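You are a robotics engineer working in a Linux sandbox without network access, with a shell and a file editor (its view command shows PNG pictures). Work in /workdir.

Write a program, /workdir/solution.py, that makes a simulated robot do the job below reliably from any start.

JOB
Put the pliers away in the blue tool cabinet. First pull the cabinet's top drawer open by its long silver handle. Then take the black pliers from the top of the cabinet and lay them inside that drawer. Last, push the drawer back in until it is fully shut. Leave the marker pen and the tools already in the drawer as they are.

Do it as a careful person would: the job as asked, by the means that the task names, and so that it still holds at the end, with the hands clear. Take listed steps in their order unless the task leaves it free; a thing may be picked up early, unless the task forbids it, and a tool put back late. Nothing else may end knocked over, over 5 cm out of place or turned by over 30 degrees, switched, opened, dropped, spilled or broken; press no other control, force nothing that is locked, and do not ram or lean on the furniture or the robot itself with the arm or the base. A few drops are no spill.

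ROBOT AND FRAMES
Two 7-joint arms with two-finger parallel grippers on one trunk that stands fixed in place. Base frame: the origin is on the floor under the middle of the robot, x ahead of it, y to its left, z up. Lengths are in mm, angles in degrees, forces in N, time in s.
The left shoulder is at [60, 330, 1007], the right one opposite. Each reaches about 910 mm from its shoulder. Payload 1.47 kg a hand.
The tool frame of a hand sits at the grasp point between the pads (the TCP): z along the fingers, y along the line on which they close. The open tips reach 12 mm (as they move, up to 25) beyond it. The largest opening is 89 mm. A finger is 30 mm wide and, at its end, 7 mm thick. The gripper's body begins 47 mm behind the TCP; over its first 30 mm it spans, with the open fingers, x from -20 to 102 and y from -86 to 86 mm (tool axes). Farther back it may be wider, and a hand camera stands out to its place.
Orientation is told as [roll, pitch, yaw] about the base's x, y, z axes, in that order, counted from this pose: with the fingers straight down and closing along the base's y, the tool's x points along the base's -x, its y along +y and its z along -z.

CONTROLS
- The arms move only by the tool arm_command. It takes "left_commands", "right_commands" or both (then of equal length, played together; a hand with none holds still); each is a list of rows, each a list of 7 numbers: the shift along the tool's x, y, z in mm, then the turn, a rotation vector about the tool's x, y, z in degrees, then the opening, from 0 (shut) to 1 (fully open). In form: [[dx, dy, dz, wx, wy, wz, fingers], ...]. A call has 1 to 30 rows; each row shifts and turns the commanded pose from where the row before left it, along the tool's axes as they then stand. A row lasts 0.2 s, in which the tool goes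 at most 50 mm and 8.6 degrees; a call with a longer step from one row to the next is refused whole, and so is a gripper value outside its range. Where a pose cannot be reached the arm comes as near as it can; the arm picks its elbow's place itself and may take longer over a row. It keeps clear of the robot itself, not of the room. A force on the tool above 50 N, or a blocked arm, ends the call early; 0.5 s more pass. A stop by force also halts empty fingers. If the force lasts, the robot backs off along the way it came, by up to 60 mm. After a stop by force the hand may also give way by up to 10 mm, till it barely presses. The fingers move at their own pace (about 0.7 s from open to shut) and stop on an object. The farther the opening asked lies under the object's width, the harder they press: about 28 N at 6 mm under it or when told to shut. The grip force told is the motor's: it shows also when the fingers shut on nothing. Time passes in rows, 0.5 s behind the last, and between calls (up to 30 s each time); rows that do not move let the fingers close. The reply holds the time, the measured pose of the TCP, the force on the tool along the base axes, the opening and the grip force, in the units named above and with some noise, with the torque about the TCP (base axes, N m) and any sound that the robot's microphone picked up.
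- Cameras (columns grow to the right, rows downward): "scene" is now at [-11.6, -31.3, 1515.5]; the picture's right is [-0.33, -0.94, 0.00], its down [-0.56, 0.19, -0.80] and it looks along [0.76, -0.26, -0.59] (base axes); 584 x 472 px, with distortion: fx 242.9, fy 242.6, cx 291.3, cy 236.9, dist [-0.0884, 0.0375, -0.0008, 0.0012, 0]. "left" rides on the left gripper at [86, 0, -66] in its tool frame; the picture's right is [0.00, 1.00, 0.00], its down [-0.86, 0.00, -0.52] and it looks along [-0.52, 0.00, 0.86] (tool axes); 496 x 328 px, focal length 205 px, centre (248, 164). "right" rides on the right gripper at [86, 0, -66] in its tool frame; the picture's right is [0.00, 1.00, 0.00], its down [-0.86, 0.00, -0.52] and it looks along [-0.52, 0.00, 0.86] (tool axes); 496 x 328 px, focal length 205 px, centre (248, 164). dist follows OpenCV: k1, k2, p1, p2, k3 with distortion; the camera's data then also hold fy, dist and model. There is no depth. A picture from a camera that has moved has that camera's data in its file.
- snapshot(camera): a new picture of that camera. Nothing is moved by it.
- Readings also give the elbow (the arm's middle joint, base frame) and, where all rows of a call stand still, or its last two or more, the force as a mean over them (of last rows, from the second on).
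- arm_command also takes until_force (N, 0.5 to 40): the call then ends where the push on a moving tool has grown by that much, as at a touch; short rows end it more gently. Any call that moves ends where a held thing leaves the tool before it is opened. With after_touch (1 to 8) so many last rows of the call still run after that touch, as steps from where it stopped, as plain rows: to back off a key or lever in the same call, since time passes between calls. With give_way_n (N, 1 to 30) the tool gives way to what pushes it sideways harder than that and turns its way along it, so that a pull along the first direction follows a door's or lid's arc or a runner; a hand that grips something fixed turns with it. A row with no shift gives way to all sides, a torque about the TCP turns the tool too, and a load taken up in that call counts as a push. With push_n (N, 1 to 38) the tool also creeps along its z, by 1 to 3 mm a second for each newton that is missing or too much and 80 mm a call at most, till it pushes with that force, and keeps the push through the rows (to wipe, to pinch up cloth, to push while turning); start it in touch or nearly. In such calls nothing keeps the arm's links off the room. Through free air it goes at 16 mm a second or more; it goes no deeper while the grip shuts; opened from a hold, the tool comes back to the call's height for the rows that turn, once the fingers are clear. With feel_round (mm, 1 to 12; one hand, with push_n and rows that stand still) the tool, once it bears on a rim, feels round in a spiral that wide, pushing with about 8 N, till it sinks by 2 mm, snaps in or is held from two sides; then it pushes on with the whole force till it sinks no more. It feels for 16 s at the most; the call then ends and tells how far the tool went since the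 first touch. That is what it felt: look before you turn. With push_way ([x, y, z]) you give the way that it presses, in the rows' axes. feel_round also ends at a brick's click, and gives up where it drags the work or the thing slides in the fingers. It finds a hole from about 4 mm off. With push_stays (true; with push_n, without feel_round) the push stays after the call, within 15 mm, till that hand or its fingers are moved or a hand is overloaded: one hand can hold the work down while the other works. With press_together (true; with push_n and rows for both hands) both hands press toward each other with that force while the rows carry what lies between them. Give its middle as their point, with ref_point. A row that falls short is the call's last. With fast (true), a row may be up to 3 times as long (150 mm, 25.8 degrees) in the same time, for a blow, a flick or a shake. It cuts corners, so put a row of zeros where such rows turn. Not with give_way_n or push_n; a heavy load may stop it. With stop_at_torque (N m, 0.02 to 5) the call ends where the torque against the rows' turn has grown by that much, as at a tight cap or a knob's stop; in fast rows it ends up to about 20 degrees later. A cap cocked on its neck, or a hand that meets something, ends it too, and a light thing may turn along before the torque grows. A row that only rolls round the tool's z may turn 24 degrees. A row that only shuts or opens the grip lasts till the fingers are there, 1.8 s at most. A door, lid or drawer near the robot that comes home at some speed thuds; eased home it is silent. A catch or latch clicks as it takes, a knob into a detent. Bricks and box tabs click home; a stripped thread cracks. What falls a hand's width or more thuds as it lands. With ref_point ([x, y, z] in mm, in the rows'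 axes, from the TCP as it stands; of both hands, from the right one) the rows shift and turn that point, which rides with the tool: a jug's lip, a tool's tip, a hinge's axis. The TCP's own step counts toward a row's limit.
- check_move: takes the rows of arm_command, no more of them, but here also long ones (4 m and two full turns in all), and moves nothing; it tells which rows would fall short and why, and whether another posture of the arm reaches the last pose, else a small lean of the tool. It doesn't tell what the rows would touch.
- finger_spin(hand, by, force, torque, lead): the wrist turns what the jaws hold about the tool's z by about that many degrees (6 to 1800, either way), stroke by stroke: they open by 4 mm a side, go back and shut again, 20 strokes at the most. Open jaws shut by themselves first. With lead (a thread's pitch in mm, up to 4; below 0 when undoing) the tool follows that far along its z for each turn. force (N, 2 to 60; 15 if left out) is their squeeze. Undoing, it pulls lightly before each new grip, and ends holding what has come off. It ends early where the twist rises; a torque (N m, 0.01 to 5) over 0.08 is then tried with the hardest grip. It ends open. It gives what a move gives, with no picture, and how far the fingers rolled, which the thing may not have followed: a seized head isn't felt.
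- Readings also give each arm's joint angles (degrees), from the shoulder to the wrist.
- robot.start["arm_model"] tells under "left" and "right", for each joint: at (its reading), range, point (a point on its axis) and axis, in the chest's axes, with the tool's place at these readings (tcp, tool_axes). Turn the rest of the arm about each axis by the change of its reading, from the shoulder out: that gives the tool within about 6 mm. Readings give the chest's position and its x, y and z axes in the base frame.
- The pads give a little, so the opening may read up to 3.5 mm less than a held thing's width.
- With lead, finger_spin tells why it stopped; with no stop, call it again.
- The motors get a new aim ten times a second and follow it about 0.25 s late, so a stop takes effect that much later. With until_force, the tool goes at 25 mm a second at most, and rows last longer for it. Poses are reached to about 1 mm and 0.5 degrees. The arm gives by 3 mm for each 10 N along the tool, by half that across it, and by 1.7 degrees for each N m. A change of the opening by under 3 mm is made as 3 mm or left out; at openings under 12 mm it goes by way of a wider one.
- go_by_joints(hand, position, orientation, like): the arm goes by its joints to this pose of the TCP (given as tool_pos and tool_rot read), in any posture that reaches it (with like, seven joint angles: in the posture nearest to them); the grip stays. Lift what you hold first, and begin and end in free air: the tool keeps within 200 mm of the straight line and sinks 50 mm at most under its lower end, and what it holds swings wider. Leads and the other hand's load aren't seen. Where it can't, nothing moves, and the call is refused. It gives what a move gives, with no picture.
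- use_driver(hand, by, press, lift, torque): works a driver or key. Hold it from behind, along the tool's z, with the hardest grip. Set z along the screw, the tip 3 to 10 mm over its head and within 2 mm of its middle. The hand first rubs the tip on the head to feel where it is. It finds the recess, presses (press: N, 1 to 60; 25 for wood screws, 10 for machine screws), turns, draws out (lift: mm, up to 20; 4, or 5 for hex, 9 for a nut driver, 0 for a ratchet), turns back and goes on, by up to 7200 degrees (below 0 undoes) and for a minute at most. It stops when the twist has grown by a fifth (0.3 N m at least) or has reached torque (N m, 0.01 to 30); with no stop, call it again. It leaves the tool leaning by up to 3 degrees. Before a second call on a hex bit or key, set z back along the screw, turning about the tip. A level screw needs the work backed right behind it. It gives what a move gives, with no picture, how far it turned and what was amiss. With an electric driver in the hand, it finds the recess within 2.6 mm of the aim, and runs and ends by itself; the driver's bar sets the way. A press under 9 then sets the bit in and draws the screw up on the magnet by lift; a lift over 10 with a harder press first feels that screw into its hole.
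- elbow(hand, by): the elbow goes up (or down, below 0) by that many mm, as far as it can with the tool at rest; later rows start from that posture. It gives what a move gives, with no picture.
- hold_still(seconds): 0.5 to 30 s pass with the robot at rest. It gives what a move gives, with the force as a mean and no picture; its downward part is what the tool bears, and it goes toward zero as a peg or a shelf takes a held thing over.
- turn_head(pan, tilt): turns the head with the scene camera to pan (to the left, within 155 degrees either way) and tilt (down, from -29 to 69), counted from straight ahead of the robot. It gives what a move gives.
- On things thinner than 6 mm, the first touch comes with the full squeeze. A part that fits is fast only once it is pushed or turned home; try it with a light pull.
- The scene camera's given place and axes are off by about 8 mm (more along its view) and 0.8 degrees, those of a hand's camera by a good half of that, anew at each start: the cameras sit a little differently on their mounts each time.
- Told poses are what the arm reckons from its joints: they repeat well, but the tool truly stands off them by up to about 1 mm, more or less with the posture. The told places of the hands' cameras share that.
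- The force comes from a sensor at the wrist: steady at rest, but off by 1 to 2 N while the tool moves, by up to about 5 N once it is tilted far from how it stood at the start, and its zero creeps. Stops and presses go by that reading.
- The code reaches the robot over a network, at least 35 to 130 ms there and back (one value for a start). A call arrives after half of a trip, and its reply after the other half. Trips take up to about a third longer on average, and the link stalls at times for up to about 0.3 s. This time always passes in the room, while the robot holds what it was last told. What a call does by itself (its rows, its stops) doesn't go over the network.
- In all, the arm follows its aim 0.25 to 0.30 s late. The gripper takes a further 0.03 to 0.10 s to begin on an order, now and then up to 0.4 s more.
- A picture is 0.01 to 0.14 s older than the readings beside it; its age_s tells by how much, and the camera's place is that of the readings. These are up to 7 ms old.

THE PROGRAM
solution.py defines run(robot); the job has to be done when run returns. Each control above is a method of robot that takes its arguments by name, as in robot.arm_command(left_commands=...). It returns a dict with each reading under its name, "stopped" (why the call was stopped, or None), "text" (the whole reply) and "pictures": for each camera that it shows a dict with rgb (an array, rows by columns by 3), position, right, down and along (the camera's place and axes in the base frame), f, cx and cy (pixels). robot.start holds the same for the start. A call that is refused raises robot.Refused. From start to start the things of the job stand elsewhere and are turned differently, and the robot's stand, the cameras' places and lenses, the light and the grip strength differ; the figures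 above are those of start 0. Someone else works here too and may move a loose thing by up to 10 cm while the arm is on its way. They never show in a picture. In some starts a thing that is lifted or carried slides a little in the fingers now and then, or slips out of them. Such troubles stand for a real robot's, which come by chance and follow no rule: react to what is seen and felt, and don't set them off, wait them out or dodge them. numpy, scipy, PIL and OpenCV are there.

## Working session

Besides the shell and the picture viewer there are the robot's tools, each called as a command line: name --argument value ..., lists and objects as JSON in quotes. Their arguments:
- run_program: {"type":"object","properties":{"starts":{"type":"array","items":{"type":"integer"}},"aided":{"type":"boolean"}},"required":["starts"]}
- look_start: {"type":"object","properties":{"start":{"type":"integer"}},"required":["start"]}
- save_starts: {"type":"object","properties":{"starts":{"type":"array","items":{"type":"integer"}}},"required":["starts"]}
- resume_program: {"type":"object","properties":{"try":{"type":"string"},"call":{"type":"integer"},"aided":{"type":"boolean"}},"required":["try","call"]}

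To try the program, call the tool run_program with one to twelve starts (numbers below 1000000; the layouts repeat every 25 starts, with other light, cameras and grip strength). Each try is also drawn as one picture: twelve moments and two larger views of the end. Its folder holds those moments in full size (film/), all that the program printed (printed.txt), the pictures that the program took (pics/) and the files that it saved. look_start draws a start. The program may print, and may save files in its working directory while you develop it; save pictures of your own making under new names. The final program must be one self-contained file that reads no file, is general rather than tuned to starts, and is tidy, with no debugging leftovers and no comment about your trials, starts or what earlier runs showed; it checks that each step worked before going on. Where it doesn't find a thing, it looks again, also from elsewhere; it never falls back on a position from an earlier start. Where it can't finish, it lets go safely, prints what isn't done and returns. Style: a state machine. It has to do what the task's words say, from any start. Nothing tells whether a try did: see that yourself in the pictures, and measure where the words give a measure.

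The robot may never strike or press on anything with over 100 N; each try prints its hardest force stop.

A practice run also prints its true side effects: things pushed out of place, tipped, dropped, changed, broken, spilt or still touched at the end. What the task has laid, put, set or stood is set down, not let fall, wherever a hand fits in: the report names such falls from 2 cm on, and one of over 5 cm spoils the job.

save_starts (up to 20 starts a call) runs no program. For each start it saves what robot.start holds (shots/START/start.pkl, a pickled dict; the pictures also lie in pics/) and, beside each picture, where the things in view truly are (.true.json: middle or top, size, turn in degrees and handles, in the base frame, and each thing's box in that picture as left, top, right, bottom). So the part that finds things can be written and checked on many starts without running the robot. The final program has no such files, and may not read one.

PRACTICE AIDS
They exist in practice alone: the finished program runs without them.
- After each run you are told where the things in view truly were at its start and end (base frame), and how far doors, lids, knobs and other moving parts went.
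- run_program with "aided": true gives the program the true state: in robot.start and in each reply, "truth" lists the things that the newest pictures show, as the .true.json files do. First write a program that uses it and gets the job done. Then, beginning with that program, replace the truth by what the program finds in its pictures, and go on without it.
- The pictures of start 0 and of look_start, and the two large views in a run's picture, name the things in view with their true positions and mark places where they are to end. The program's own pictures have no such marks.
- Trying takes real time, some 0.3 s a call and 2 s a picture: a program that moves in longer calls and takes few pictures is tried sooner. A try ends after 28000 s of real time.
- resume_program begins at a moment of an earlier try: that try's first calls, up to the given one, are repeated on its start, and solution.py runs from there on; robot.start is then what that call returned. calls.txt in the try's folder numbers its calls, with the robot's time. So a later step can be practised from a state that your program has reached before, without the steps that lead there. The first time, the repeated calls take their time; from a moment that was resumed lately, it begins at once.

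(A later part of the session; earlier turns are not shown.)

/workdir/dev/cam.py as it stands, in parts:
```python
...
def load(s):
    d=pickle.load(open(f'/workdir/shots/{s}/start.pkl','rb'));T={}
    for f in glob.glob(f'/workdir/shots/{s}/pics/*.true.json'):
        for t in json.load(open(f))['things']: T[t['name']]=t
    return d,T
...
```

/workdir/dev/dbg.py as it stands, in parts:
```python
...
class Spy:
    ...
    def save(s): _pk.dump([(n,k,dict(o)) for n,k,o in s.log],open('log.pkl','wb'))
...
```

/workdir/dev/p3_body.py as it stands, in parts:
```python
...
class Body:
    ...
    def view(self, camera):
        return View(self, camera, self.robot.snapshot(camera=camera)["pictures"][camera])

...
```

View /workdir/runs/006_start2/film.png

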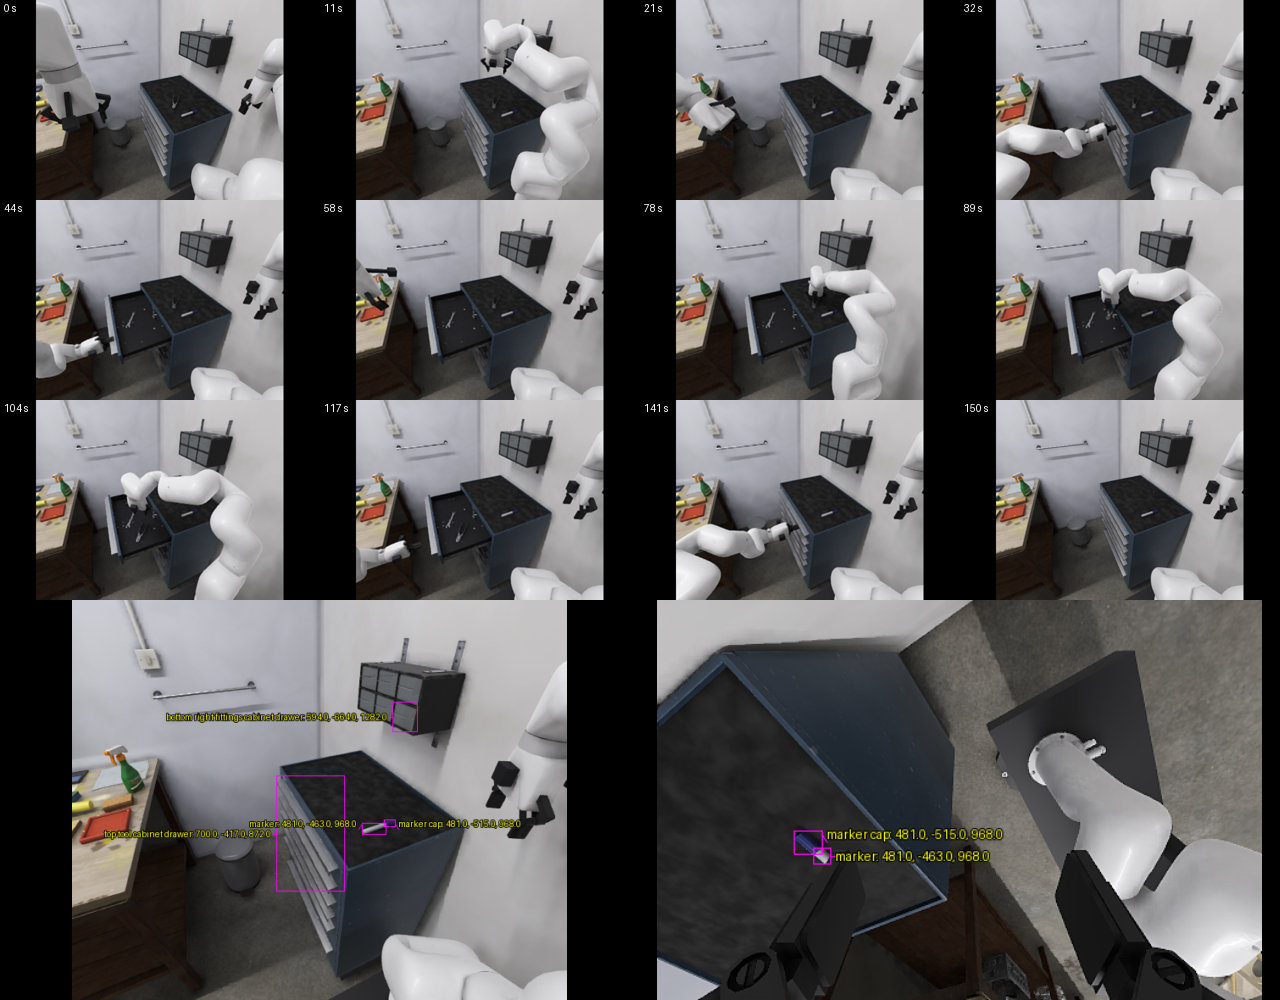

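run_program --starts '[0,1,3,4,5,6,7,8,9,10,11,12]' --aided true

```text
start 0: the program ran to its end; ended at 183 s after 92 calls; force stops 0; side effects: none; picture: runs/007_start0/film.png
truly, at the start (base frame, mm): top tool cabinet drawer middle [750.0, -367.0, 872.0], slid to 0.0 (shut 0.0, open 375.0); pliers middle [719.0, -547.0, 968.0], turned -115.0 degrees; marker cap middle [531.0, -465.0, 968.0], turned 0.0 degrees; marker middle [531.0, -413.0, 968.0], turned 0.0 degrees; bottom right fittings cabinet drawer middle [644.0, -614.0, 1282.0], slid to 0.0 (shut 0.0, open 125.0)
truly, at the end (base frame, mm): top tool cabinet drawer middle [750.0, -367.0, 872.0], slid to -0.0 (shut 0.0, open 375.0); marker cap middle [531.0, -465.0, 968.0], turned 0.0 degrees; marker middle [531.0, -413.0, 968.0], turned 0.0 degrees
truly, parts that move: top tool cabinet drawer slides from 0 (shut) to 375 (open) mm: 0 at the start, 0 to 305.5 on the way, -0 at the end; bottom right fittings cabinet drawer slides from 0 (shut) to 125 (open) mm: 0 at the start, 0 to 0 on the way, 0 at the end; top right fittings cabinet drawer slides from 0 (shut) to 125 (open) mm: 0 at the start, 0 to 0 on the way, 0 at the end; top middle fittings cabinet drawer slides from 0 (shut) to 125 (open) mm: 0 at the start, 0 to 0 on the way, 0 at the end; bottom middle fittings cabinet drawer slides from 0 (shut) to 125 (open) mm: 0 at the start, 0 to 0 on the way, 0 at the end; top left fittings cabinet drawer slides from 0 (shut) to 125 (open) mm: 0 at the start, 0 to 0 on the way, 0 at the end; bottom left fittings cabinet drawer slides from 0 (shut) to 125 (open) mm: 0 at the start, 0 to 0 on the way, 0 at the end; second tool cabinet drawer slides from 0 (shut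) to 375 (open) mm: 0 at the start, 0 to 0 on the way, 0 at the end
The pliers are in the drawer and it is shut.

start 1: the program ran to its end; ended at 153 s after 78 calls; force stops 0; side effects: none; picture: runs/007_start1/film.png
truly, at the start (base frame, mm): top tool cabinet drawer middle [700.0, -417.0, 872.0], slid to 0.0 (shut 0.0, open 375.0); pliers middle [581.0, -463.0, 968.0], turned -60.0 degrees; marker middle [481.0, -463.0, 968.0], turned 0.0 degrees; marker cap middle [481.0, -515.0, 968.0], turned 0.0 degrees
truly, at the end (base frame, mm): top tool cabinet drawer middle [700.0, -417.0, 872.0], slid to -0.0 (shut 0.0, open 375.0); pliers middle [619.0, -489.0, 860.0], turned -22.0 degrees; marker cap middle [481.0, -515.0, 968.0], turned 0.0 degrees; marker middle [481.0, -463.0, 968.0], turned 0.0 degrees; bottom right fittings cabinet drawer middle [594.0, -664.0, 1282.0], slid to 0.0 (shut 0.0, open 125.0)
truly, parts that move: top tool cabinet drawer slides from 0 (shut) to 375 (open) mm: 0 at the start, 0 to 308.7 on the way, -0 at the end; top right fittings cabinet drawer slides from 0 (shut) to 125 (open) mm: 0 at the start, 0 to 0 on the way, 0 at the end; top middle fittings cabinet drawer slides from 0 (shut) to 125 (open) mm: 0 at the start, 0 to 0 on the way, 0 at the end; top left fittings cabinet drawer slides from 0 (shut) to 125 (open) mm: 0 at the start, 0 to 0 on the way, 0 at the end; bottom right fittings cabinet drawer slides from 0 (shut) to 125 (open) mm: 0 at the start, 0 to 0 on the way, 0 at the end; second tool cabinet drawer slides from 0 (shut) to 375 (open) mm: 0 at the start, 0 to 0 on the way, 0 at the end; third tool cabinet drawer slides from 0 (shut) to 375 (open) mm: 0 at the start, 0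 to 0 on the way, 0 at the end; fourth tool cabinet drawer slides from 0 (shut) to 375 (open) mm: 0 at the start, 0 to 0 on the way, 0 at the end
The pliers are in the drawer and it is shut.

start 3: the program ran to its end; ended at 227 s after 111 calls; force stops 0; side effects: none; picture: runs/007_start3/film.png
truly, at the start (base frame, mm): top tool cabinet drawer middle [700.0, -317.0, 872.0], slid to 0.0 (shut 0.0, open 375.0); pliers middle [600.0, -291.0, 968.0], turned -41.0 degrees; marker middle [481.0, -363.0, 968.0], turned 0.0 degrees; marker cap middle [481.0, -415.0, 968.0], turned 0.0 degrees; bottom right fittings cabinet drawer middle [594.0, -564.0, 1282.0], slid to 0.0 (shut 0.0, open 125.0)
truly, at the end (base frame, mm): top tool cabinet drawer middle [700.0, -317.0, 872.0], slid to -0.0 (shut 0.0, open 375.0); pliers middle [586.0, -381.0, 860.0], turned -21.0 degrees; marker cap middle [481.0, -415.0, 968.0], turned 0.0 degrees; bottom right fittings cabinet drawer middle [594.0, -564.0, 1282.0], slid to 0.0 (shut 0.0, open 125.0); marker middle [481.0, -363.0, 968.0], turned 0.0 degrees; top right fittings cabinet drawer middle [594.0, -564.0, 1363.0], slid to 0.0 (shut 0.0, open 125.0)
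truly, parts that move: top tool cabinet drawer slides from 0 (shut) to 375 (open) mm: 0 at the start, 0 to 306.9 on the way, -0 at the end; bottom right fittings cabinet drawer slides from 0 (shut) to 125 (open) mm: 0 at the start, 0 to 0 on the way, 0 at the end; top right fittings cabinet drawer slides from 0 (shut) to 125 (open) mm: 0 at the start, 0 to 0 on the way, 0 at the end; bottom middle fittings cabinet drawer slides from 0 (shut) to 125 (open) mm: 0 at the start, 0 to 0 on the way, 0 at the end; top middle fittings cabinet drawer slides from 0 (shut) to 125 (open) mm: 0 at the start, 0 to 0 on the way, 0 at the end; second tool cabinet drawer slides from 0 (shut) to 375 (open) mm: 0 at the start, 0 to 0 on the way, 0 at the end; third tool cabinet drawer slides from 0 (shut) to 375 (open) mm: 0 at the start, 0 to 0 on the way, 0 at the end; fourth tool cabinet drawer slides from 0 (shut) to 375 (open) mm: 0 at the start, 0 to 0 on the way, 0 at the end
Trying to take the pliers: they slipped out as they were lifted.
Trying to lay the pliers in the drawer: they slipped out on the way.
Trying to take the pliers: they slipped out as they were lifted.
The pliers are in the drawer and it is shut.

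start 4: the program ran to its end; ended at 155 s after 77 calls; force stops 0; side effects: none; picture: runs/007_start4/film.png
truly, at the start (base frame, mm): top tool cabinet drawer middle [700.0, -317.0, 872.0], slid to 0.0 (shut 0.0, open 375.0); pliers middle [870.0, -380.0, 968.0], turned 152.0 degrees; marker middle [481.0, -363.0, 968.0], turned 0.0 degrees; marker cap middle [481.0, -415.0, 968.0], turned 0.0 degrees; bottom right fittings cabinet drawer middle [594.0, -564.0, 1282.0], slid to 0.0 (shut 0.0, open 125.0)
truly, at the end (base frame, mm): top tool cabinet drawer middle [700.0, -317.0, 872.0], slid to -0.0 (shut 0.0, open 375.0); marker cap middle [481.0, -415.0, 968.0], turned 0.0 degrees; bottom right fittings cabinet drawer middle [594.0, -564.0, 1282.0], slid to 0.0 (shut 0.0, open 125.0); marker middle [481.0, -363.0, 968.0], turned 0.0 degrees; top right fittings cabinet drawer middle [594.0, -564.0, 1363.0], slid to 0.0 (shut 0.0, open 125.0)
truly, parts that move: top tool cabinet drawer slides from 0 (shut) to 375 (open) mm: 0 at the start, 0 to 308.5 on the way, -0 at the end; bottom right fittings cabinet drawer slides from 0 (shut) to 125 (open) mm: 0 at the start, 0 to 0 on the way, 0 at the end; second tool cabinet drawer slides from 0 (shut) to 375 (open) mm: 0 at the start, 0 to 0 on the way, 0 at the end; third tool cabinet drawer slides from 0 (shut) to 375 (open) mm: 0 at the start, 0 to 0 on the way, 0 at the end; fourth tool cabinet drawer slides from 0 (shut) to 375 (open) mm: 0 at the start, 0 to 0 on the way, 0 at the end; top right fittings cabinet drawer slides from 0 (shut) to 125 (open) mm: 0 at the start, 0 to 0 on the way, 0 at the end
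The pliers are in the drawer and it is shut.

start 5: the program ran to its end; ended at 143 s after 71 calls; force stops 0; side effects: none; picture: runs/007_start5/film.png
truly, at the start (base frame, mm): top tool cabinet drawer middle [755.0, 236.0, 872.0], slid to 0.0 (shut 0.0, open 375.0); pliers middle [887.0, 414.0, 968.0], turned -44.0 degrees; marker middle [632.0, 48.0, 968.0], turned 45.0 degrees; marker cap middle [669.0, 12.0, 968.0], turned 45.0 degrees
truly, at the end (base frame, mm): top tool cabinet drawer middle [755.0, 236.0, 872.0], slid to -0.0 (shut 0.0, open 375.0); pliers middle [678.0, 79.0, 860.0], turned -122.0 degrees
truly, parts that move: top tool cabinet drawer slides from 0 (shut) to 375 (open) mm: 0 at the start, 0 to 307.8 on the way, -0 at the end; bottom middle fittings cabinet drawer slides from 0 (shut) to 125 (open) mm: 0 at the start, 0 to 0 on the way, 0 at the end; top middle fittings cabinet drawer slides from 0 (shut) to 125 (open) mm: 0 at the start, 0 to 0 on the way, 0 at the end; bottom left fittings cabinet drawer slides from 0 (shut) to 125 (open) mm: 0 at the start, 0 to 0 on the way, 0 at the end; top left fittings cabinet drawer slides from 0 (shut) to 125 (open) mm: 0 at the start, 0 to 0 on the way, 0 at the end; second tool cabinet drawer slides from 0 (shut) to 375 (open) mm: 0 at the start, 0 to 0 on the way, 0 at the end; third tool cabinet drawer slides from 0 (shut) to 375 (open) mm: 0 at the start, 0 to 0 on the way, 0 at the end; fourth tool cabinet drawer slides from 0 (shut) to 375 (open) mm: 0 at the start, 0 to 0 on the way, 0 at the end
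The pliers are in the drawer and it is shut.

start 6: the program ran to its end; ended at 35 s after 26 calls; force stops 0; side effects: none; picture: runs/007_start6/film.png
truly, at the start (base frame, mm): top tool cabinet drawer middle [825.0, -47.0, 872.0], slid to 0.0 (shut 0.0, open 375.0); pliers middle [917.0, -173.0, 968.0], turned 23.0 degrees; marker middle [703.0, -235.0, 968.0], turned 45.0 degrees
truly, at the end (base frame, mm): top tool cabinet drawer middle [825.0, -47.0, 872.0], slid to 0.0 (shut 0.0, open 375.0)
truly, parts that move: top tool cabinet drawer slides from 0 (shut) to 375 (open) mm: 0 at the start, 0 to 0 on the way, 0 at the end
Trying to find the cabinet: its top does not show.
Trying to find the cabinet: its top does not show.
Trying to find the cabinet: its top does not show.
Trying to find the cabinet: its top does not show.
Could not find the cabinet.
Not done: pull the drawer open; lay the pliers in the drawer; push the drawer shut.

start 7: the program ran to its end; ended at 196 s after 93 calls; force stops 0; side effects: none; picture: runs/007_start7/film.png
truly, at the start (base frame, mm): top tool cabinet drawer middle [700.0, -367.0, 872.0], slid to 0.0 (shut 0.0, open 375.0); pliers middle [618.0, -396.0, 968.0], turned 7.0 degrees; marker middle [481.0, -413.0, 968.0], turned 0.0 degrees; marker cap middle [481.0, -465.0, 968.0], turned 0.0 degrees
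truly, at the end (base frame, mm): top tool cabinet drawer middle [700.0, -60.0, 872.0], slid to 307.8 (shut 0.0, open 375.0); pliers middle [627.0, -416.0, 968.0], turned 27.0 degrees; top tool cabinet drawer inside top [700.0, -149.0, 852.0], turned 180.0 degrees; marker cap middle [481.0, -465.0, 968.0], turned 0.0 degrees; marker middle [481.0, -413.0, 968.0], turned 0.0 degrees; bottom right fittings cabinet drawer middle [594.0, -614.0, 1282.0], slid to 0.0 (shut 0.0, open 125.0); top right fittings cabinet drawer middle [594.0, -614.0, 1363.0], slid to 0.0 (shut 0.0, open 125.0)
truly, parts that move: top tool cabinet drawer slides from 0 (shut) to 375 (open) mm: 0 at the start, 0 to 307.8 on the way, 307.8 at the end; second tool cabinet drawer slides from 0 (shut) to 375 (open) mm: 0 at the start, 0 to 0 on the way, 0 at the end; third tool cabinet drawer slides from 0 (shut) to 375 (open) mm: 0 at the start, 0 to 0 on the way, 0 at the end; fourth tool cabinet drawer slides from 0 (shut) to 375 (open) mm: 0 at the start, 0 to 0 on the way, 0 at the end; bottom right fittings cabinet drawer slides from 0 (shut) to 125 (open) mm: 0 at the start, 0 to 0 on the way, 0 at the end; top right fittings cabinet drawer slides from 0 (shut) to 125 (open) mm: 0 at the start, 0 to 0 on the way, 0 at the end
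Trying to take the pliers: the fingers did not shut on them.
Trying to find the pliers: they show neither on the cabinet nor in the drawer.
Trying to find the pliers: they show neither on the cabinet nor in the drawer.
Could not find the pliers.
Not done: lay the pliers in the drawer; push the drawer shut.

start 8: the program ran to its end; ended at 288 s after 141 calls; force stops 0; side effects: none; picture: runs/007_start8/film.png
truly, at the start (base frame, mm): top tool cabinet drawer middle [550.0, -517.0, 872.0], slid to 0.0 (shut 0.0, open 375.0); pliers middle [643.0, -674.0, 968.0], turned 148.0 degrees; marker middle [331.0, -563.0, 968.0], turned 0.0 degrees; marker cap middle [331.0, -615.0, 968.0], turned 0.0 degrees
truly, at the end (base frame, mm): top tool cabinet drawer middle [550.0, -517.0, 872.0], slid to -0.0 (shut 0.0, open 375.0); marker middle [331.0, -563.0, 968.0], turned 0.0 degrees; marker cap middle [331.0, -615.0, 968.0], turned 0.0 degrees; bottom right fittings cabinet drawer middle [444.0, -764.0, 1282.0], slid to 0.0 (shut 0.0, open 125.0); top right fittings cabinet drawer middle [444.0, -764.0, 1363.0], slid to 0.0 (shut 0.0, open 125.0); bottom middle fittings cabinet drawer middle [550.0, -764.0, 1282.0], slid to 0.0 (shut 0.0, open 125.0)
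truly, parts that move: top tool cabinet drawer slides from 0 (shut) to 375 (open) mm: 0 at the start, 0 to 309.6 on the way, -0 at the end; second tool cabinet drawer slides from 0 (shut) to 375 (open) mm: 0 at the start, 0 to 0 on the way, 0 at the end; third tool cabinet drawer slides from 0 (shut) to 375 (open) mm: 0 at the start, 0 to 0 on the way, 0 at the end; fourth tool cabinet drawer slides from 0 (shut) to 375 (open) mm: 0 at the start, 0 to 0 on the way, 0 at the end; bottom right fittings cabinet drawer slides from 0 (shut) to 125 (open) mm: 0 at the start, 0 to 0 on the way, 0 at the end; top right fittings cabinet drawer slides from 0 (shut) to 125 (open) mm: 0 at the start, 0 to 0 on the way, 0 at the end; bottom middle fittings cabinet drawer slides from 0 (shut) to 125 (open) mm: 0 at the start, 0 to 0 on the way, 0 at the end
Trying to lay the pliers in the drawer: they slipped out on the way.
Trying to take the pliers: they slipped out as they were lifted.
Trying to take the pliers: the fingers did not shut on them.
Trying to lay the pliers in the drawer: the arm did not get there.
Trying to lay the pliers in the drawer: they slipped out on the way.
The pliers are in the drawer and it is shut.

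start 9: the program ran to its end; ended at 164 s after 77 calls; force stops 0; side effects: none; picture: runs/007_start9/film.png
truly, at the start (base frame, mm): top tool cabinet drawer middle [700.0, -267.0, 872.0], slid to 0.0 (shut 0.0, open 375.0); pliers middle [681.0, -422.0, 968.0], turned -41.0 degrees; marker middle [481.0, -313.0, 968.0], turned 0.0 degrees; marker cap middle [481.0, -365.0, 968.0], turned 0.0 degrees; bottom right fittings cabinet drawer middle [594.0, -514.0, 1282.0], slid to 0.0 (shut 0.0, open 125.0); top right fittings cabinet drawer middle [594.0, -514.0, 1363.0], slid to 0.0 (shut 0.0, open 125.0)
truly, at the end (base frame, mm): top tool cabinet drawer middle [700.0, -267.0, 872.0], slid to -0.0 (shut 0.0, open 375.0); pliers middle [594.0, -333.0, 860.0], turned -2.0 degrees; bottom right fittings cabinet drawer middle [594.0, -514.0, 1282.0], slid to 0.0 (shut 0.0, open 125.0); marker cap middle [481.0, -365.0, 968.0], turned 0.0 degrees; top right fittings cabinet drawer middle [594.0, -514.0, 1363.0], slid to 0.0 (shut 0.0, open 125.0); marker middle [481.0, -313.0, 968.0], turned 0.0 degrees
truly, parts that move: top tool cabinet drawer slides from 0 (shut) to 375 (open) mm: 0 at the start, 0 to 308.1 on the way, -0 at the end; bottom right fittings cabinet drawer slides from 0 (shut) to 125 (open) mm: 0 at the start, 0 to 0 on the way, 0 at the end; top right fittings cabinet drawer slides from 0 (shut) to 125 (open) mm: 0 at the start, 0 to 0 on the way, 0 at the end; second tool cabinet drawer slides from 0 (shut) to 375 (open) mm: 0 at the start, 0 to 0 on the way, 0 at the end; third tool cabinet drawer slides from 0 (shut) to 375 (open) mm: 0 at the start, 0 to 0 on the way, 0 at the end; fourth tool cabinet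 drawer slides from 0 (shut) to 375 (open) mm: 0 at the start, 0 to 0 on the way, 0 at the end
The pliers are in the drawer and it is shut.

start 10: the program ran to its end; ended at 184 s after 94 calls; force stops 0; side effects: none; picture: runs/007_start10/film.png
truly, at the start (base frame, mm): top tool cabinet drawer middle [700.0, -367.0, 872.0], slid to 0.0 (shut 0.0, open 375.0); pliers middle [717.0, -424.0, 968.0], turned -37.0 degrees; marker cap middle [481.0, -465.0, 968.0], turned 0.0 degrees; marker middle [481.0, -413.0, 968.0], turned 0.0 degrees; bottom right fittings cabinet drawer middle [594.0, -614.0, 1282.0], slid to 0.0 (shut 0.0, open 125.0); top right fittings cabinet drawer middle [594.0, -614.0, 1363.0], slid to 0.0 (shut 0.0, open 125.0)
truly, at the end (base frame, mm): top tool cabinet drawer middle [700.0, -367.0, 872.0], slid to -0.0 (shut 0.0, open 375.0); marker cap middle [481.0, -465.0, 968.0], turned 0.0 degrees; marker middle [481.0, -413.0, 968.0], turned 0.0 degrees; bottom right fittings cabinet drawer middle [594.0, -614.0, 1282.0], slid to 0.0 (shut 0.0, open 125.0); top right fittings cabinet drawer middle [594.0, -614.0, 1363.0], slid to 0.0 (shut 0.0, open 125.0)
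truly, parts that move: top tool cabinet drawer slides from 0 (shut) to 375 (open) mm: 0 at the start, 0 to 308 on the way, -0 at the end; bottom right fittings cabinet drawer slides from 0 (shut) to 125 (open) mm: 0 at the start, 0 to 0 on the way, 0 at the end; top right fittings cabinet drawer slides from 0 (shut) to 125 (open) mm: 0 at the start, 0 to 0 on the way, 0 at the end; bottom middle fittings cabinet drawer slides from 0 (shut) to 125 (open) mm: 0 at the start, 0 to 0 on the way, 0 at the end; top middle fittings cabinet drawer slides from 0 (shut) to 125 (open) mm: 0 at the start, 0 to 0 on the way, 0 at the end; bottom left fittings cabinet drawer slides from 0 (shut) to 125 (open) mm: 0 at the start, 0 to 0 on the way, 0 at the end; top left fittings cabinet drawer slides from 0 (shut) to 125 (open) mm: 0 at the start, 0 to 0 on the way, 0 at the end; second tool cabinet drawer slides from 0 (shut) to 375 (open) mm: 0 at the start, 0 to 0 on the way, 0 at the end
Trying to lay the pliers in the drawer: they slipped out on the way.
The pliers are in the drawer and it is shut.

start 11: the program ran to its end; ended at 192 s after 86 calls; force stops 0; side effects: none; picture: runs/007_start11/film.png
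truly, at the start (base frame, mm): top tool cabinet drawer middle [700.0, -167.0, 872.0], slid to 0.0 (shut 0.0, open 375.0); pliers middle [800.0, -137.0, 968.0], turned -93.0 degrees; marker middle [481.0, -213.0, 968.0], turned 0.0 degrees; marker cap middle [481.0, -265.0, 968.0], turned 0.0 degrees; bottom right fittings cabinet drawer middle [594.0, -414.0, 1282.0], slid to 0.0 (shut 0.0, open 125.0)
truly, at the end (base frame, mm): top tool cabinet drawer middle [700.0, -167.0, 872.0], slid to -0.0 (shut 0.0, open 375.0); marker cap middle [481.0, -265.0, 968.0], turned 0.0 degrees; bottom right fittings cabinet drawer middle [594.0, -414.0, 1282.0], slid to 0.0 (shut 0.0, open 125.0); marker middle [481.0, -213.0, 968.0], turned 0.0 degrees; top right fittings cabinet drawer middle [594.0, -414.0, 1363.0], slid to 0.0 (shut 0.0, open 125.0); bottom middle fittings cabinet drawer middle [700.0, -414.0, 1282.0], slid to 0.0 (shut 0.0, open 125.0); top middle fittings cabinet drawer middle [700.0, -414.0, 1363.0], slid to 0.0 (shut 0.0, open 125.0)
truly, parts that move: top tool cabinet drawer slides from 0 (shut) to 375 (open) mm: 0 at the start, 0 to 307.7 on the way, -0 at the end; bottom right fittings cabinet drawer slides from 0 (shut) to 125 (open) mm: 0 at the start, 0 to 0 on the way, 0 at the end; top right fittings cabinet drawer slides from 0 (shut) to 125 (open) mm: 0 at the start, 0 to 0 on the way, 0 at the end; bottom middle fittings cabinet drawer slides from 0 (shut) to 125 (open) mm: 0 at the start, 0 to 0 on the way, 0 at the end; top middle fittings cabinet drawer slides from 0 (shut) to 125 (open) mm: 0 at the start, 0 to 0 on the way, 0 at the end; bottom left fittings cabinet drawer slides from 0 (shut) to 125 (open) mm: 0 at the start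, 0 to 0 on the way, 0 at the end; top left fittings cabinet drawer slides from 0 (shut) to 125 (open) mm: 0 at the start, 0 to 0 on the way, 0 at the end; second tool cabinet drawer slides from 0 (shut) to 375 (open) mm: 0 at the start, 0 to 0 on the way, 0 at the end
The pliers are in the drawer and it is shut.

start 12: the program ran to its end; ended at 189 s after 92 calls; force stops 0; side effects: none; picture: runs/007_start12/film.png
truly, at the start (base frame, mm): top tool cabinet drawer middle [700.0, -317.0, 872.0], slid to 0.0 (shut 0.0, open 375.0); pliers middle [665.0, -311.0, 968.0], turned -49.0 degrees; marker middle [481.0, -363.0, 968.0], turned 0.0 degrees; marker cap middle [481.0, -415.0, 968.0], turned 0.0 degrees; bottom right fittings cabinet drawer middle [594.0, -564.0, 1282.0], slid to 0.0 (shut 0.0, open 125.0)
truly, at the end (base frame, mm): top tool cabinet drawer middle [700.0, -9.0, 872.0], slid to 308.8 (shut 0.0, open 375.0); pliers middle [665.0, -365.0, 968.0], turned -29.0 degrees; top tool cabinet drawer inside top [700.0, -98.0, 852.0], turned 180.0 degrees; marker cap middle [481.0, -415.0, 968.0], turned 0.0 degrees; bottom right fittings cabinet drawer middle [594.0, -564.0, 1282.0], slid to 0.0 (shut 0.0, open 125.0); marker middle [481.0, -363.0, 968.0], turned 0.0 degrees; top right fittings cabinet drawer middle [594.0, -564.0, 1363.0], slid to 0.0 (shut 0.0, open 125.0)
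truly, parts that move: top tool cabinet drawer slides from 0 (shut) to 375 (open) mm: 0 at the start, 0 to 308.8 on the way, 308.8 at the end; bottom right fittings cabinet drawer slides from 0 (shut) to 125 (open) mm: 0 at the start, 0 to 0 on the way, 0 at the end; second tool cabinet drawer slides from 0 (shut) to 375 (open) mm: 0 at the start, 0 to 0 on the way, 0 at the end; third tool cabinet drawer slides from 0 (shut) to 375 (open) mm: 0 at the start, 0 to 0 on the way, 0 at the end; fourth tool cabinet drawer slides from 0 (shut) to 375 (open) mm: 0 at the start, 0 to 0 on the way, 0 at the end; top right fittings cabinet drawer slides from 0 (shut) to 125 (open) mm: 0 at the start, 0 to 0 on the way, 0 at the end
Trying to take the pliers: the fingers did not shut on them.
Trying to find the pliers: they show neither on the cabinet nor in the drawer.
Trying to find the pliers: they show neither on the cabinet nor in the drawer.
Could not find the pliers.
Not done: lay the pliers in the drawer; push the drawer shut.
```

```bash
cd /workdir/runs; for s in 7 12; do echo ---- $s; sed -n '/== pick/,$p' 007_start$s/out.txt | grep -v ' go_ ' | cut -c1-200 | head -44; done
```

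```text
---- 7
== pick
# lay_plans (231, (0.5, ([-160.0, 108.0], 86.4))) (0.9s)
# begin (1, 0.9, 'right', ([-23.0, -0.0, 25.0], [0.14, -0.0, -0.99], 51, 79), [20, 5, -28, 104, 5, 63, -16], 'cab', ([706.3, -203.5], -0.3), 307.7) (0.0s)
   37 snap right
# find_pliers (0.86, ([-89.0, -178.6], 6.9), 959.0) (0.6s)
   38 arm r t 80.2 [586.1, -386.1, 1074.3] [-0.3, 8.0, -173.8] F [-0.1, -0.2, -0.2] T [0.03, -0.01, 0.01] w 78.8 0.1 q [17, 4, -24, 97, 4, 72, -15]   
   39 arm r t 81.0 [586.7, -385.9, 1074.2] [0.2, 8.1, -173.3] F [0.1, -0.1, 0.0] T [0.01, 0.02, 0.01] w 78.8 0.1 q [17, 4, -24, 98, 4, 71, -15]   
   40 arm r t 85.4 [592.2, -384.3, 980.5] [0.1, 8.0, -173.3] F [0.2, -0.1, -0.3] T [0.02, 0.03, 0.01] w 78.8 0.0 q [16, 7, -24, 109, 5, 57, -16]   
   41 arm r t 86.8 [592.6, -384.2, 978.3] [0.1, 8.0, -173.4] F [-0.3, -0.1, 0.2] T [0.05, -0.02, 0.01] w 79.2 0.9 q [16, 7, -24, 110, 6, 56, -16]  row 4 (right hand): the force on the tool changed by 
   42 arm r t 87.9 [592.4, -383.9, 986.7] [0.1, 8.2, -173.3] F [-0.1, 0.1, -0.2] T [0.0, -0.02, 0.01] w 78.8 0.0 q [16, 6, -23, 109, 5, 58, -16]   
   43 arm r t 89.3 [593.0, -386.0, 987.4] [0.4, 8.2, -173.7] F [-1.1, -2.5, 1.9] T [-0.12, -0.01, -0.09] w 57.6 1.8 q [16, 6, -24, 109, 5, 57, -16]   
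   44 arm r t 91.0 [593.5, -384.1, 989.0] [0.2, 8.0, -173.6] F [0.5, -0.7, 3.6] T [0.01, -0.07, -0.01] w 15.2 28.1 q [16, 7, -23, 108, 5, 58, -16]   
   45 arm r t 92.4 [592.7, -383.4, 986.8] [0.1, 8.0, -173.6] F [0.4, -0.1, -0.1] T [0.02, 0.06, 0.01] w 79.2 0.1 q [16, 6, -23, 109, 5, 58, -16]   
   46 arm r t 94.7 [587.4, -385.8, 1073.4] [0.1, 8.0, -173.6] F [0.1, 0.0, -0.5] T [0.01, 0.0, 0.01] w 79.2 0.1 q [16, 4, -23, 97, 4, 71, -15]   
Trying to take the pliers: the fingers did not shut on them.
== find
# begin (543, 1.0, 'right', None, [16, 4, -23, 82, 3, 83, -7], 'cab', ([706.3, -203.5], -0.3), 307.7) (0.0s)
   48 arm r t 98.2 [587.8, -381.9, 1173.6] [-0.1, 12.0, 180.0] F [0.1, 0.1, -0.2] T [0.0, 0.01, 0.02] w 88.8 0.1 q [15, 4, -23, 82, 3, 82, -7]   
   49 snap right
# find_pliers (0.65, ([-84.0, -188.3], 12.2), 959.0) (0.9s)
# find_pliers (0.54, ([-86.5, 188.3], 334.6), 852.0) (0.8s)
# begin (280, 1.1, 'right', None, [13, 16, -23, 59, 2, 86, -9], 'cab', ([706.3, -203.5], -0.3), 307.7) (0.0s)
   51 snap right
# find_pliers (0.67, ([-82.6, -188.9], 11.7), 959.0) (0.6s)
# find_pliers (0.54, ([86.8, 93.9], 150.7), 852.0) (0.5s)
# begin (792, 1.1, 'right', None, [18, 24, 2, 59, 4, 86, -25], 'cab', ([706.3, -203.5], -0.3), 307.7) (0.0s)
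   53 snap right
# find_pliers (0.6, ([-234.3, -136.7], 276.9), 959.0) (1.1s)
# find_pliers (0.57, ([15.0, -25.1], 176.2), 852.0) (0.8s)
# begin (734, 1.4, 'right', None, [19, 15, -10, 72, -16, 103, 96], 'cab', ([706.3, -203.5], -0.3), 307.7) (0.0s)
   56 snap right
# find_pliers (0.67, ([-79.0, -193.6], 12.4), 959.0) (0.9s)
# find_pliers (0.52, ([-92.7, 179.0], 343.3), 852.0) (0.8s)
# begin (128, 1.7, 'right', None, [3, 36, -13, 53, 11, 64, -8], 'cab', ([706.3, -203.5], -0.3), 307.7) (0.0s)
   58 snap right
# find_pliers (0.55, ([-76.6, -191.6], 21.5), 959.0) (0.9s)
# find_pliers (0.48, ([-0.3, 130.7], 136.7), 852.0) (0.8s)
# begin (69, 3.6, 'right', None, [4, 23, -10, 86, -41, 40, 65], 'cab', ([706.3, -203.5], -0.3), 307.7) (0.0s)
   60 snap right
# find_pliers (0.44, ([-13.9, -460.4], 188.3), 959.0) (0.9s)
# find_pliers (0.0, ([-300.0, -32.0], 324.0), 852.0) (0.6s)
# begin (318, 2.3, 'right', None, [9, 3, -15, 100, -28, 75, 92], 'cab', ([706.3, -203.5], -0.3), 307.7) (0.0s)
   63 snap right
# find_pliers (0.55, ([-229.2, -240.0], 80.0), 959.0) (0.9s)
---- 12
== pick
# lay_plans (218, (0.4, ([-85.0, 83.0], 351.3))) (1.0s)
# begin (1, 1.3, 'right', ([-22.0, -0.0, 27.0], [0.28, -0.0, -0.96], 51, 79), [20, 19, -14, 88, -10, 65, 59], 'cab', ([696.3, -150.8], 0.3), 309.3) (0.0s)
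   37 snap right
# find_pliers (0.86, ([-22.2, -162.0], 310.9), 959.0) (0.8s)
   38 arm r t 74.8 [656.8, -283.3, 1074.4] [0.1, 16.1, 131.5] F [-0.1, 0.0, 0.1] T [-0.01, -0.02, 0.0] w 78.9 0.0 q [23, 17, -16, 81, -9, 73, 58]   
   39 arm r t 75.6 [651.7, -286.6, 1073.5] [0.1, 16.1, 131.5] F [-0.1, 0.1, -0.2] T [-0.03, 0.0, -0.01] w 78.9 0.1 q [23, 16, -17, 83, -9, 72, 58]   
   40 arm r t 79.8 [661.1, -296.1, 983.4] [-0.2, 16.0, 131.2] F [-0.2, 0.2, 0.3] T [-0.03, -0.04, 0.0] w 78.9 0.1 q [22, 19, -16, 94, -9, 59, 59]   
   41 arm r t 81.5 [661.3, -295.9, 979.7] [-0.1, 15.9, 131.2] F [-0.4, 0.1, 1.1] T [0.0, -0.07, 0.03] w 78.9 0.6 q [22, 19, -16, 95, -9, 58, 59]  row 6 (right hand): the force on the tool changed by a
   42 arm r t 82.5 [661.0, -296.6, 987.0] [-0.2, 16.0, 131.2] F [-0.3, 0.2, -0.1] T [-0.04, -0.05, 0.0] w 78.9 0.0 q [22, 19, -16, 94, -9, 59, 59]   
   43 arm r t 83.7 [661.1, -296.6, 986.9] [-0.2, 16.0, 131.2] F [-0.3, -0.2, 0.1] T [-0.01, -0.05, 0.01] w 56.8 0.0 q [22, 19, -16, 94, -9, 59, 59]   
   44 arm r t 85.1 [660.8, -296.2, 988.9] [-0.3, 16.0, 131.1] F [1.0, 0.7, 2.6] T [0.05, -0.11, -0.02] w 13.6 27.4 q [22, 18, -16, 94, -9, 59, 59]   
   45 arm r t 86.5 [660.2, -296.4, 987.4] [0.0, 15.6, 131.1] F [-0.1, 0.1, 0.1] T [-0.03, -0.02, 0.0] w 78.4 0.0 q [22, 19, -16, 94, -9, 60, 59]   
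   46 arm r t 88.7 [652.3, -286.8, 1072.9] [0.0, 15.6, 131.1] F [-0.2, 0.5, -0.1] T [-0.09, -0.04, -0.01] w 78.4 0.1 q [22, 16, -16, 83, -9, 73, 58]   
Trying to take the pliers: the fingers did not shut on them.
== find
# begin (454, 1.0, 'right', None, [24, 2, -16, 89, -11, 71, 56], 'cab', ([696.3, -150.8], 0.3), 309.3) (0.0s)
   48 arm r t 93.1 [614.2, -292.5, 1165.6] [-8.5, 19.8, 132.3] F [-0.4, 0.1, 0.0] T [-0.02, -0.07, 0.01] w 88.3 0.0 q [23, 2, -15, 89, -11, 71, 56]   
   49 snap right
# find_pliers (0.56, ([-232.5, -297.9], 75.5), 959.0) (0.7s)
# find_pliers (0.44, ([-212.0, 183.2], 151.7), 852.0) (0.5s)
# begin (305, 1.2, 'right', None, [17, 11, -21, 65, -4, 85, 43], 'cab', ([696.3, -150.8], 0.3), 309.3) (0.0s)
   51 snap right
# find_pliers (0.56, ([-12.8, -199.8], 309.4), 959.0) (0.8s)
# find_pliers (0.44, ([-267.7, 252.8], 262.9), 852.0) (0.5s)
# begin (814, 1.3, 'right', None, [48, 21, -11, 67, -14, 81, 37], 'cab', ([696.3, -150.8], 0.3), 309.3) (0.0s)
   54 snap right
# find_pliers (0.55, ([-217.6, -139.8], 277.4), 959.0) (0.8s)
# find_pliers (0.53, ([-72.0, 193.9], 334.3), 852.0) (0.6s)
# begin (769, 1.3, 'right', None, [24, 17, -9, 70, -15, 106, 101], 'cab', ([696.3, -150.8], 0.3), 309.3) (0.0s)
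   56 snap right
# find_pliers (0.54, ([-11.5, -203.9], 310.5), 959.0) (1.0s)
# find_pliers (0.51, ([-84.4, 181.5], 344.2), 852.0) (0.8s)
# begin (128, 1.6, 'right', None, [7, 32, -10, 59, 6, 62, -2], 'cab', ([696.3, -150.8], 0.3), 309.3) (0.0s)
   58 snap right
# find_pliers (0.59, ([-26.3, -212.7], 331.6), 959.0) (0.9s)
# find_pliers (0.5, ([-74.1, 195.2], 329.8), 852.0) (0.7s)
# begin (89, 2.1, 'right', None, [6, 46, -22, 45, -2, 69, 38], 'cab', ([696.3, -150.8], 0.3), 309.3) (0.0s)
   60 snap right
# find_pliers (0.55, ([44.3, -265.3], 133.0), 959.0) (0.9s)
# find_pliers (0.0, ([-300.0, -32.0], 324.0), 852.0) (0.6s)
# begin (327, 2.3, 'right', None, [4, 36, -12, 51, -15, 110, 125], 'cab', ([696.3, -150.8], 0.3), 309.3) (0.1s)
   64 snap right
# find_pliers (0.53, ([-228.7, -126.3], 272.2), 959.0) (0.7s)
```

View /workdir/runs/007_start7/film.png

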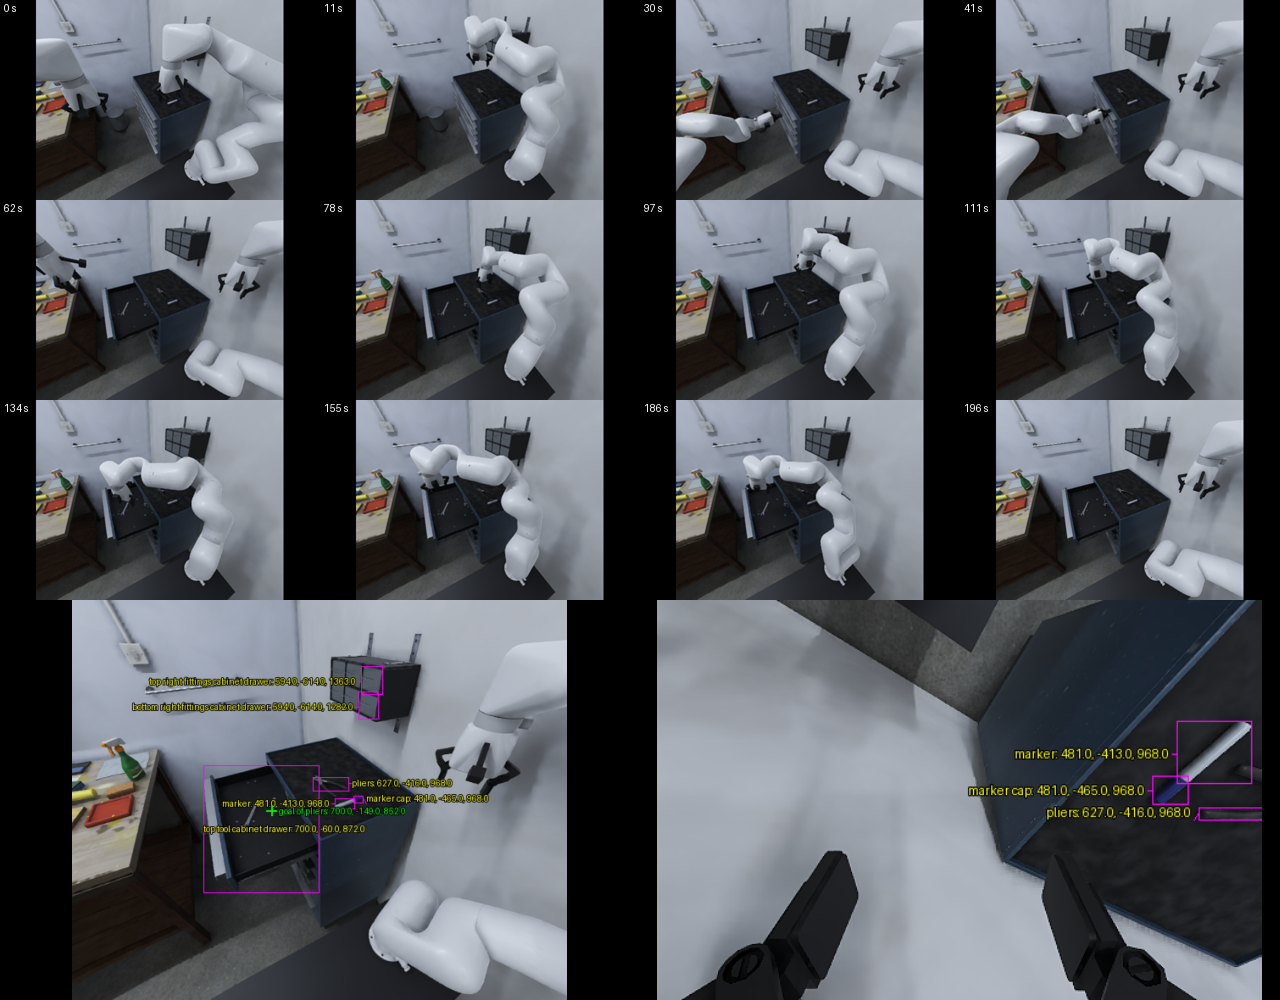

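```bash
cd /workdir/dev; cat mont.py; cat > show.py <<'E'
import sys,pickle,numpy as np,cv2
from PIL import Image
# usage: show.py out.png run:idx,idx ... 
ims=[]
for a in sys.argv[2:]:
    r,ix=a.split(':'); L=pickle.load(open(f'/workdir/runs/{r}/log.pkl','rb'))
    for i in ix.split(','):
        for c,p in L[int(i)][2]['pictures'].items():
            im=(255*(np.asarray(p['rgb'])/255.)**0.55).astype(np.uint8)
            im=cv2.resize(im,(744,492),interpolation=cv2.INTER_CUBIC)
            cv2.putText(im,f'{r} {i} {c}',(5,20),0,0.6,(255,255,0),1); ims.append(im)
while len(ims)%2: ims.append(ims[0]*0)
Image.fromarray(np.vstack([np.hstack(ims[i:i+2]) for i in range(0,len(ims),2)])).save(sys.argv[1])
E
python3 show.py /tmp/a1.png 007_start7:37,49 007_start12:37,49
```

```text
import sys,cv2,numpy as np
def mont(files,cols,out,scale=1,gamma=1,labels=None):
    ims=[]
    for i,f in enumerate(files):
        im=cv2.imread(f) if isinstance(f,str) else f
        if gamma!=1: im=(255*(im/255.)**gamma).astype(np.uint8)
        im=cv2.resize(im,None,fx=scale,fy=scale,interpolation=cv2.INTER_AREA if scale<1 else cv2.INTER_CUBIC)
        if labels: cv2.putText(im,str(labels[i]),(5,20),0,0.6,(0,255,255),2)
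        ims.append(im)
    h=max(i.shape[0] for i in ims);w=max(i.shape[1] for i in ims)
    rows=(len(ims)+cols-1)//cols
    M=np.zeros((rows*h,cols*w,3),np.uint8)
    for i,im in enumerate(ims):
        M[i//cols*h:i//cols*h+im.shape[0],i%cols*w:i%cols*w+im.shape[1]]=im
    cv2.imwrite(out,M)
```

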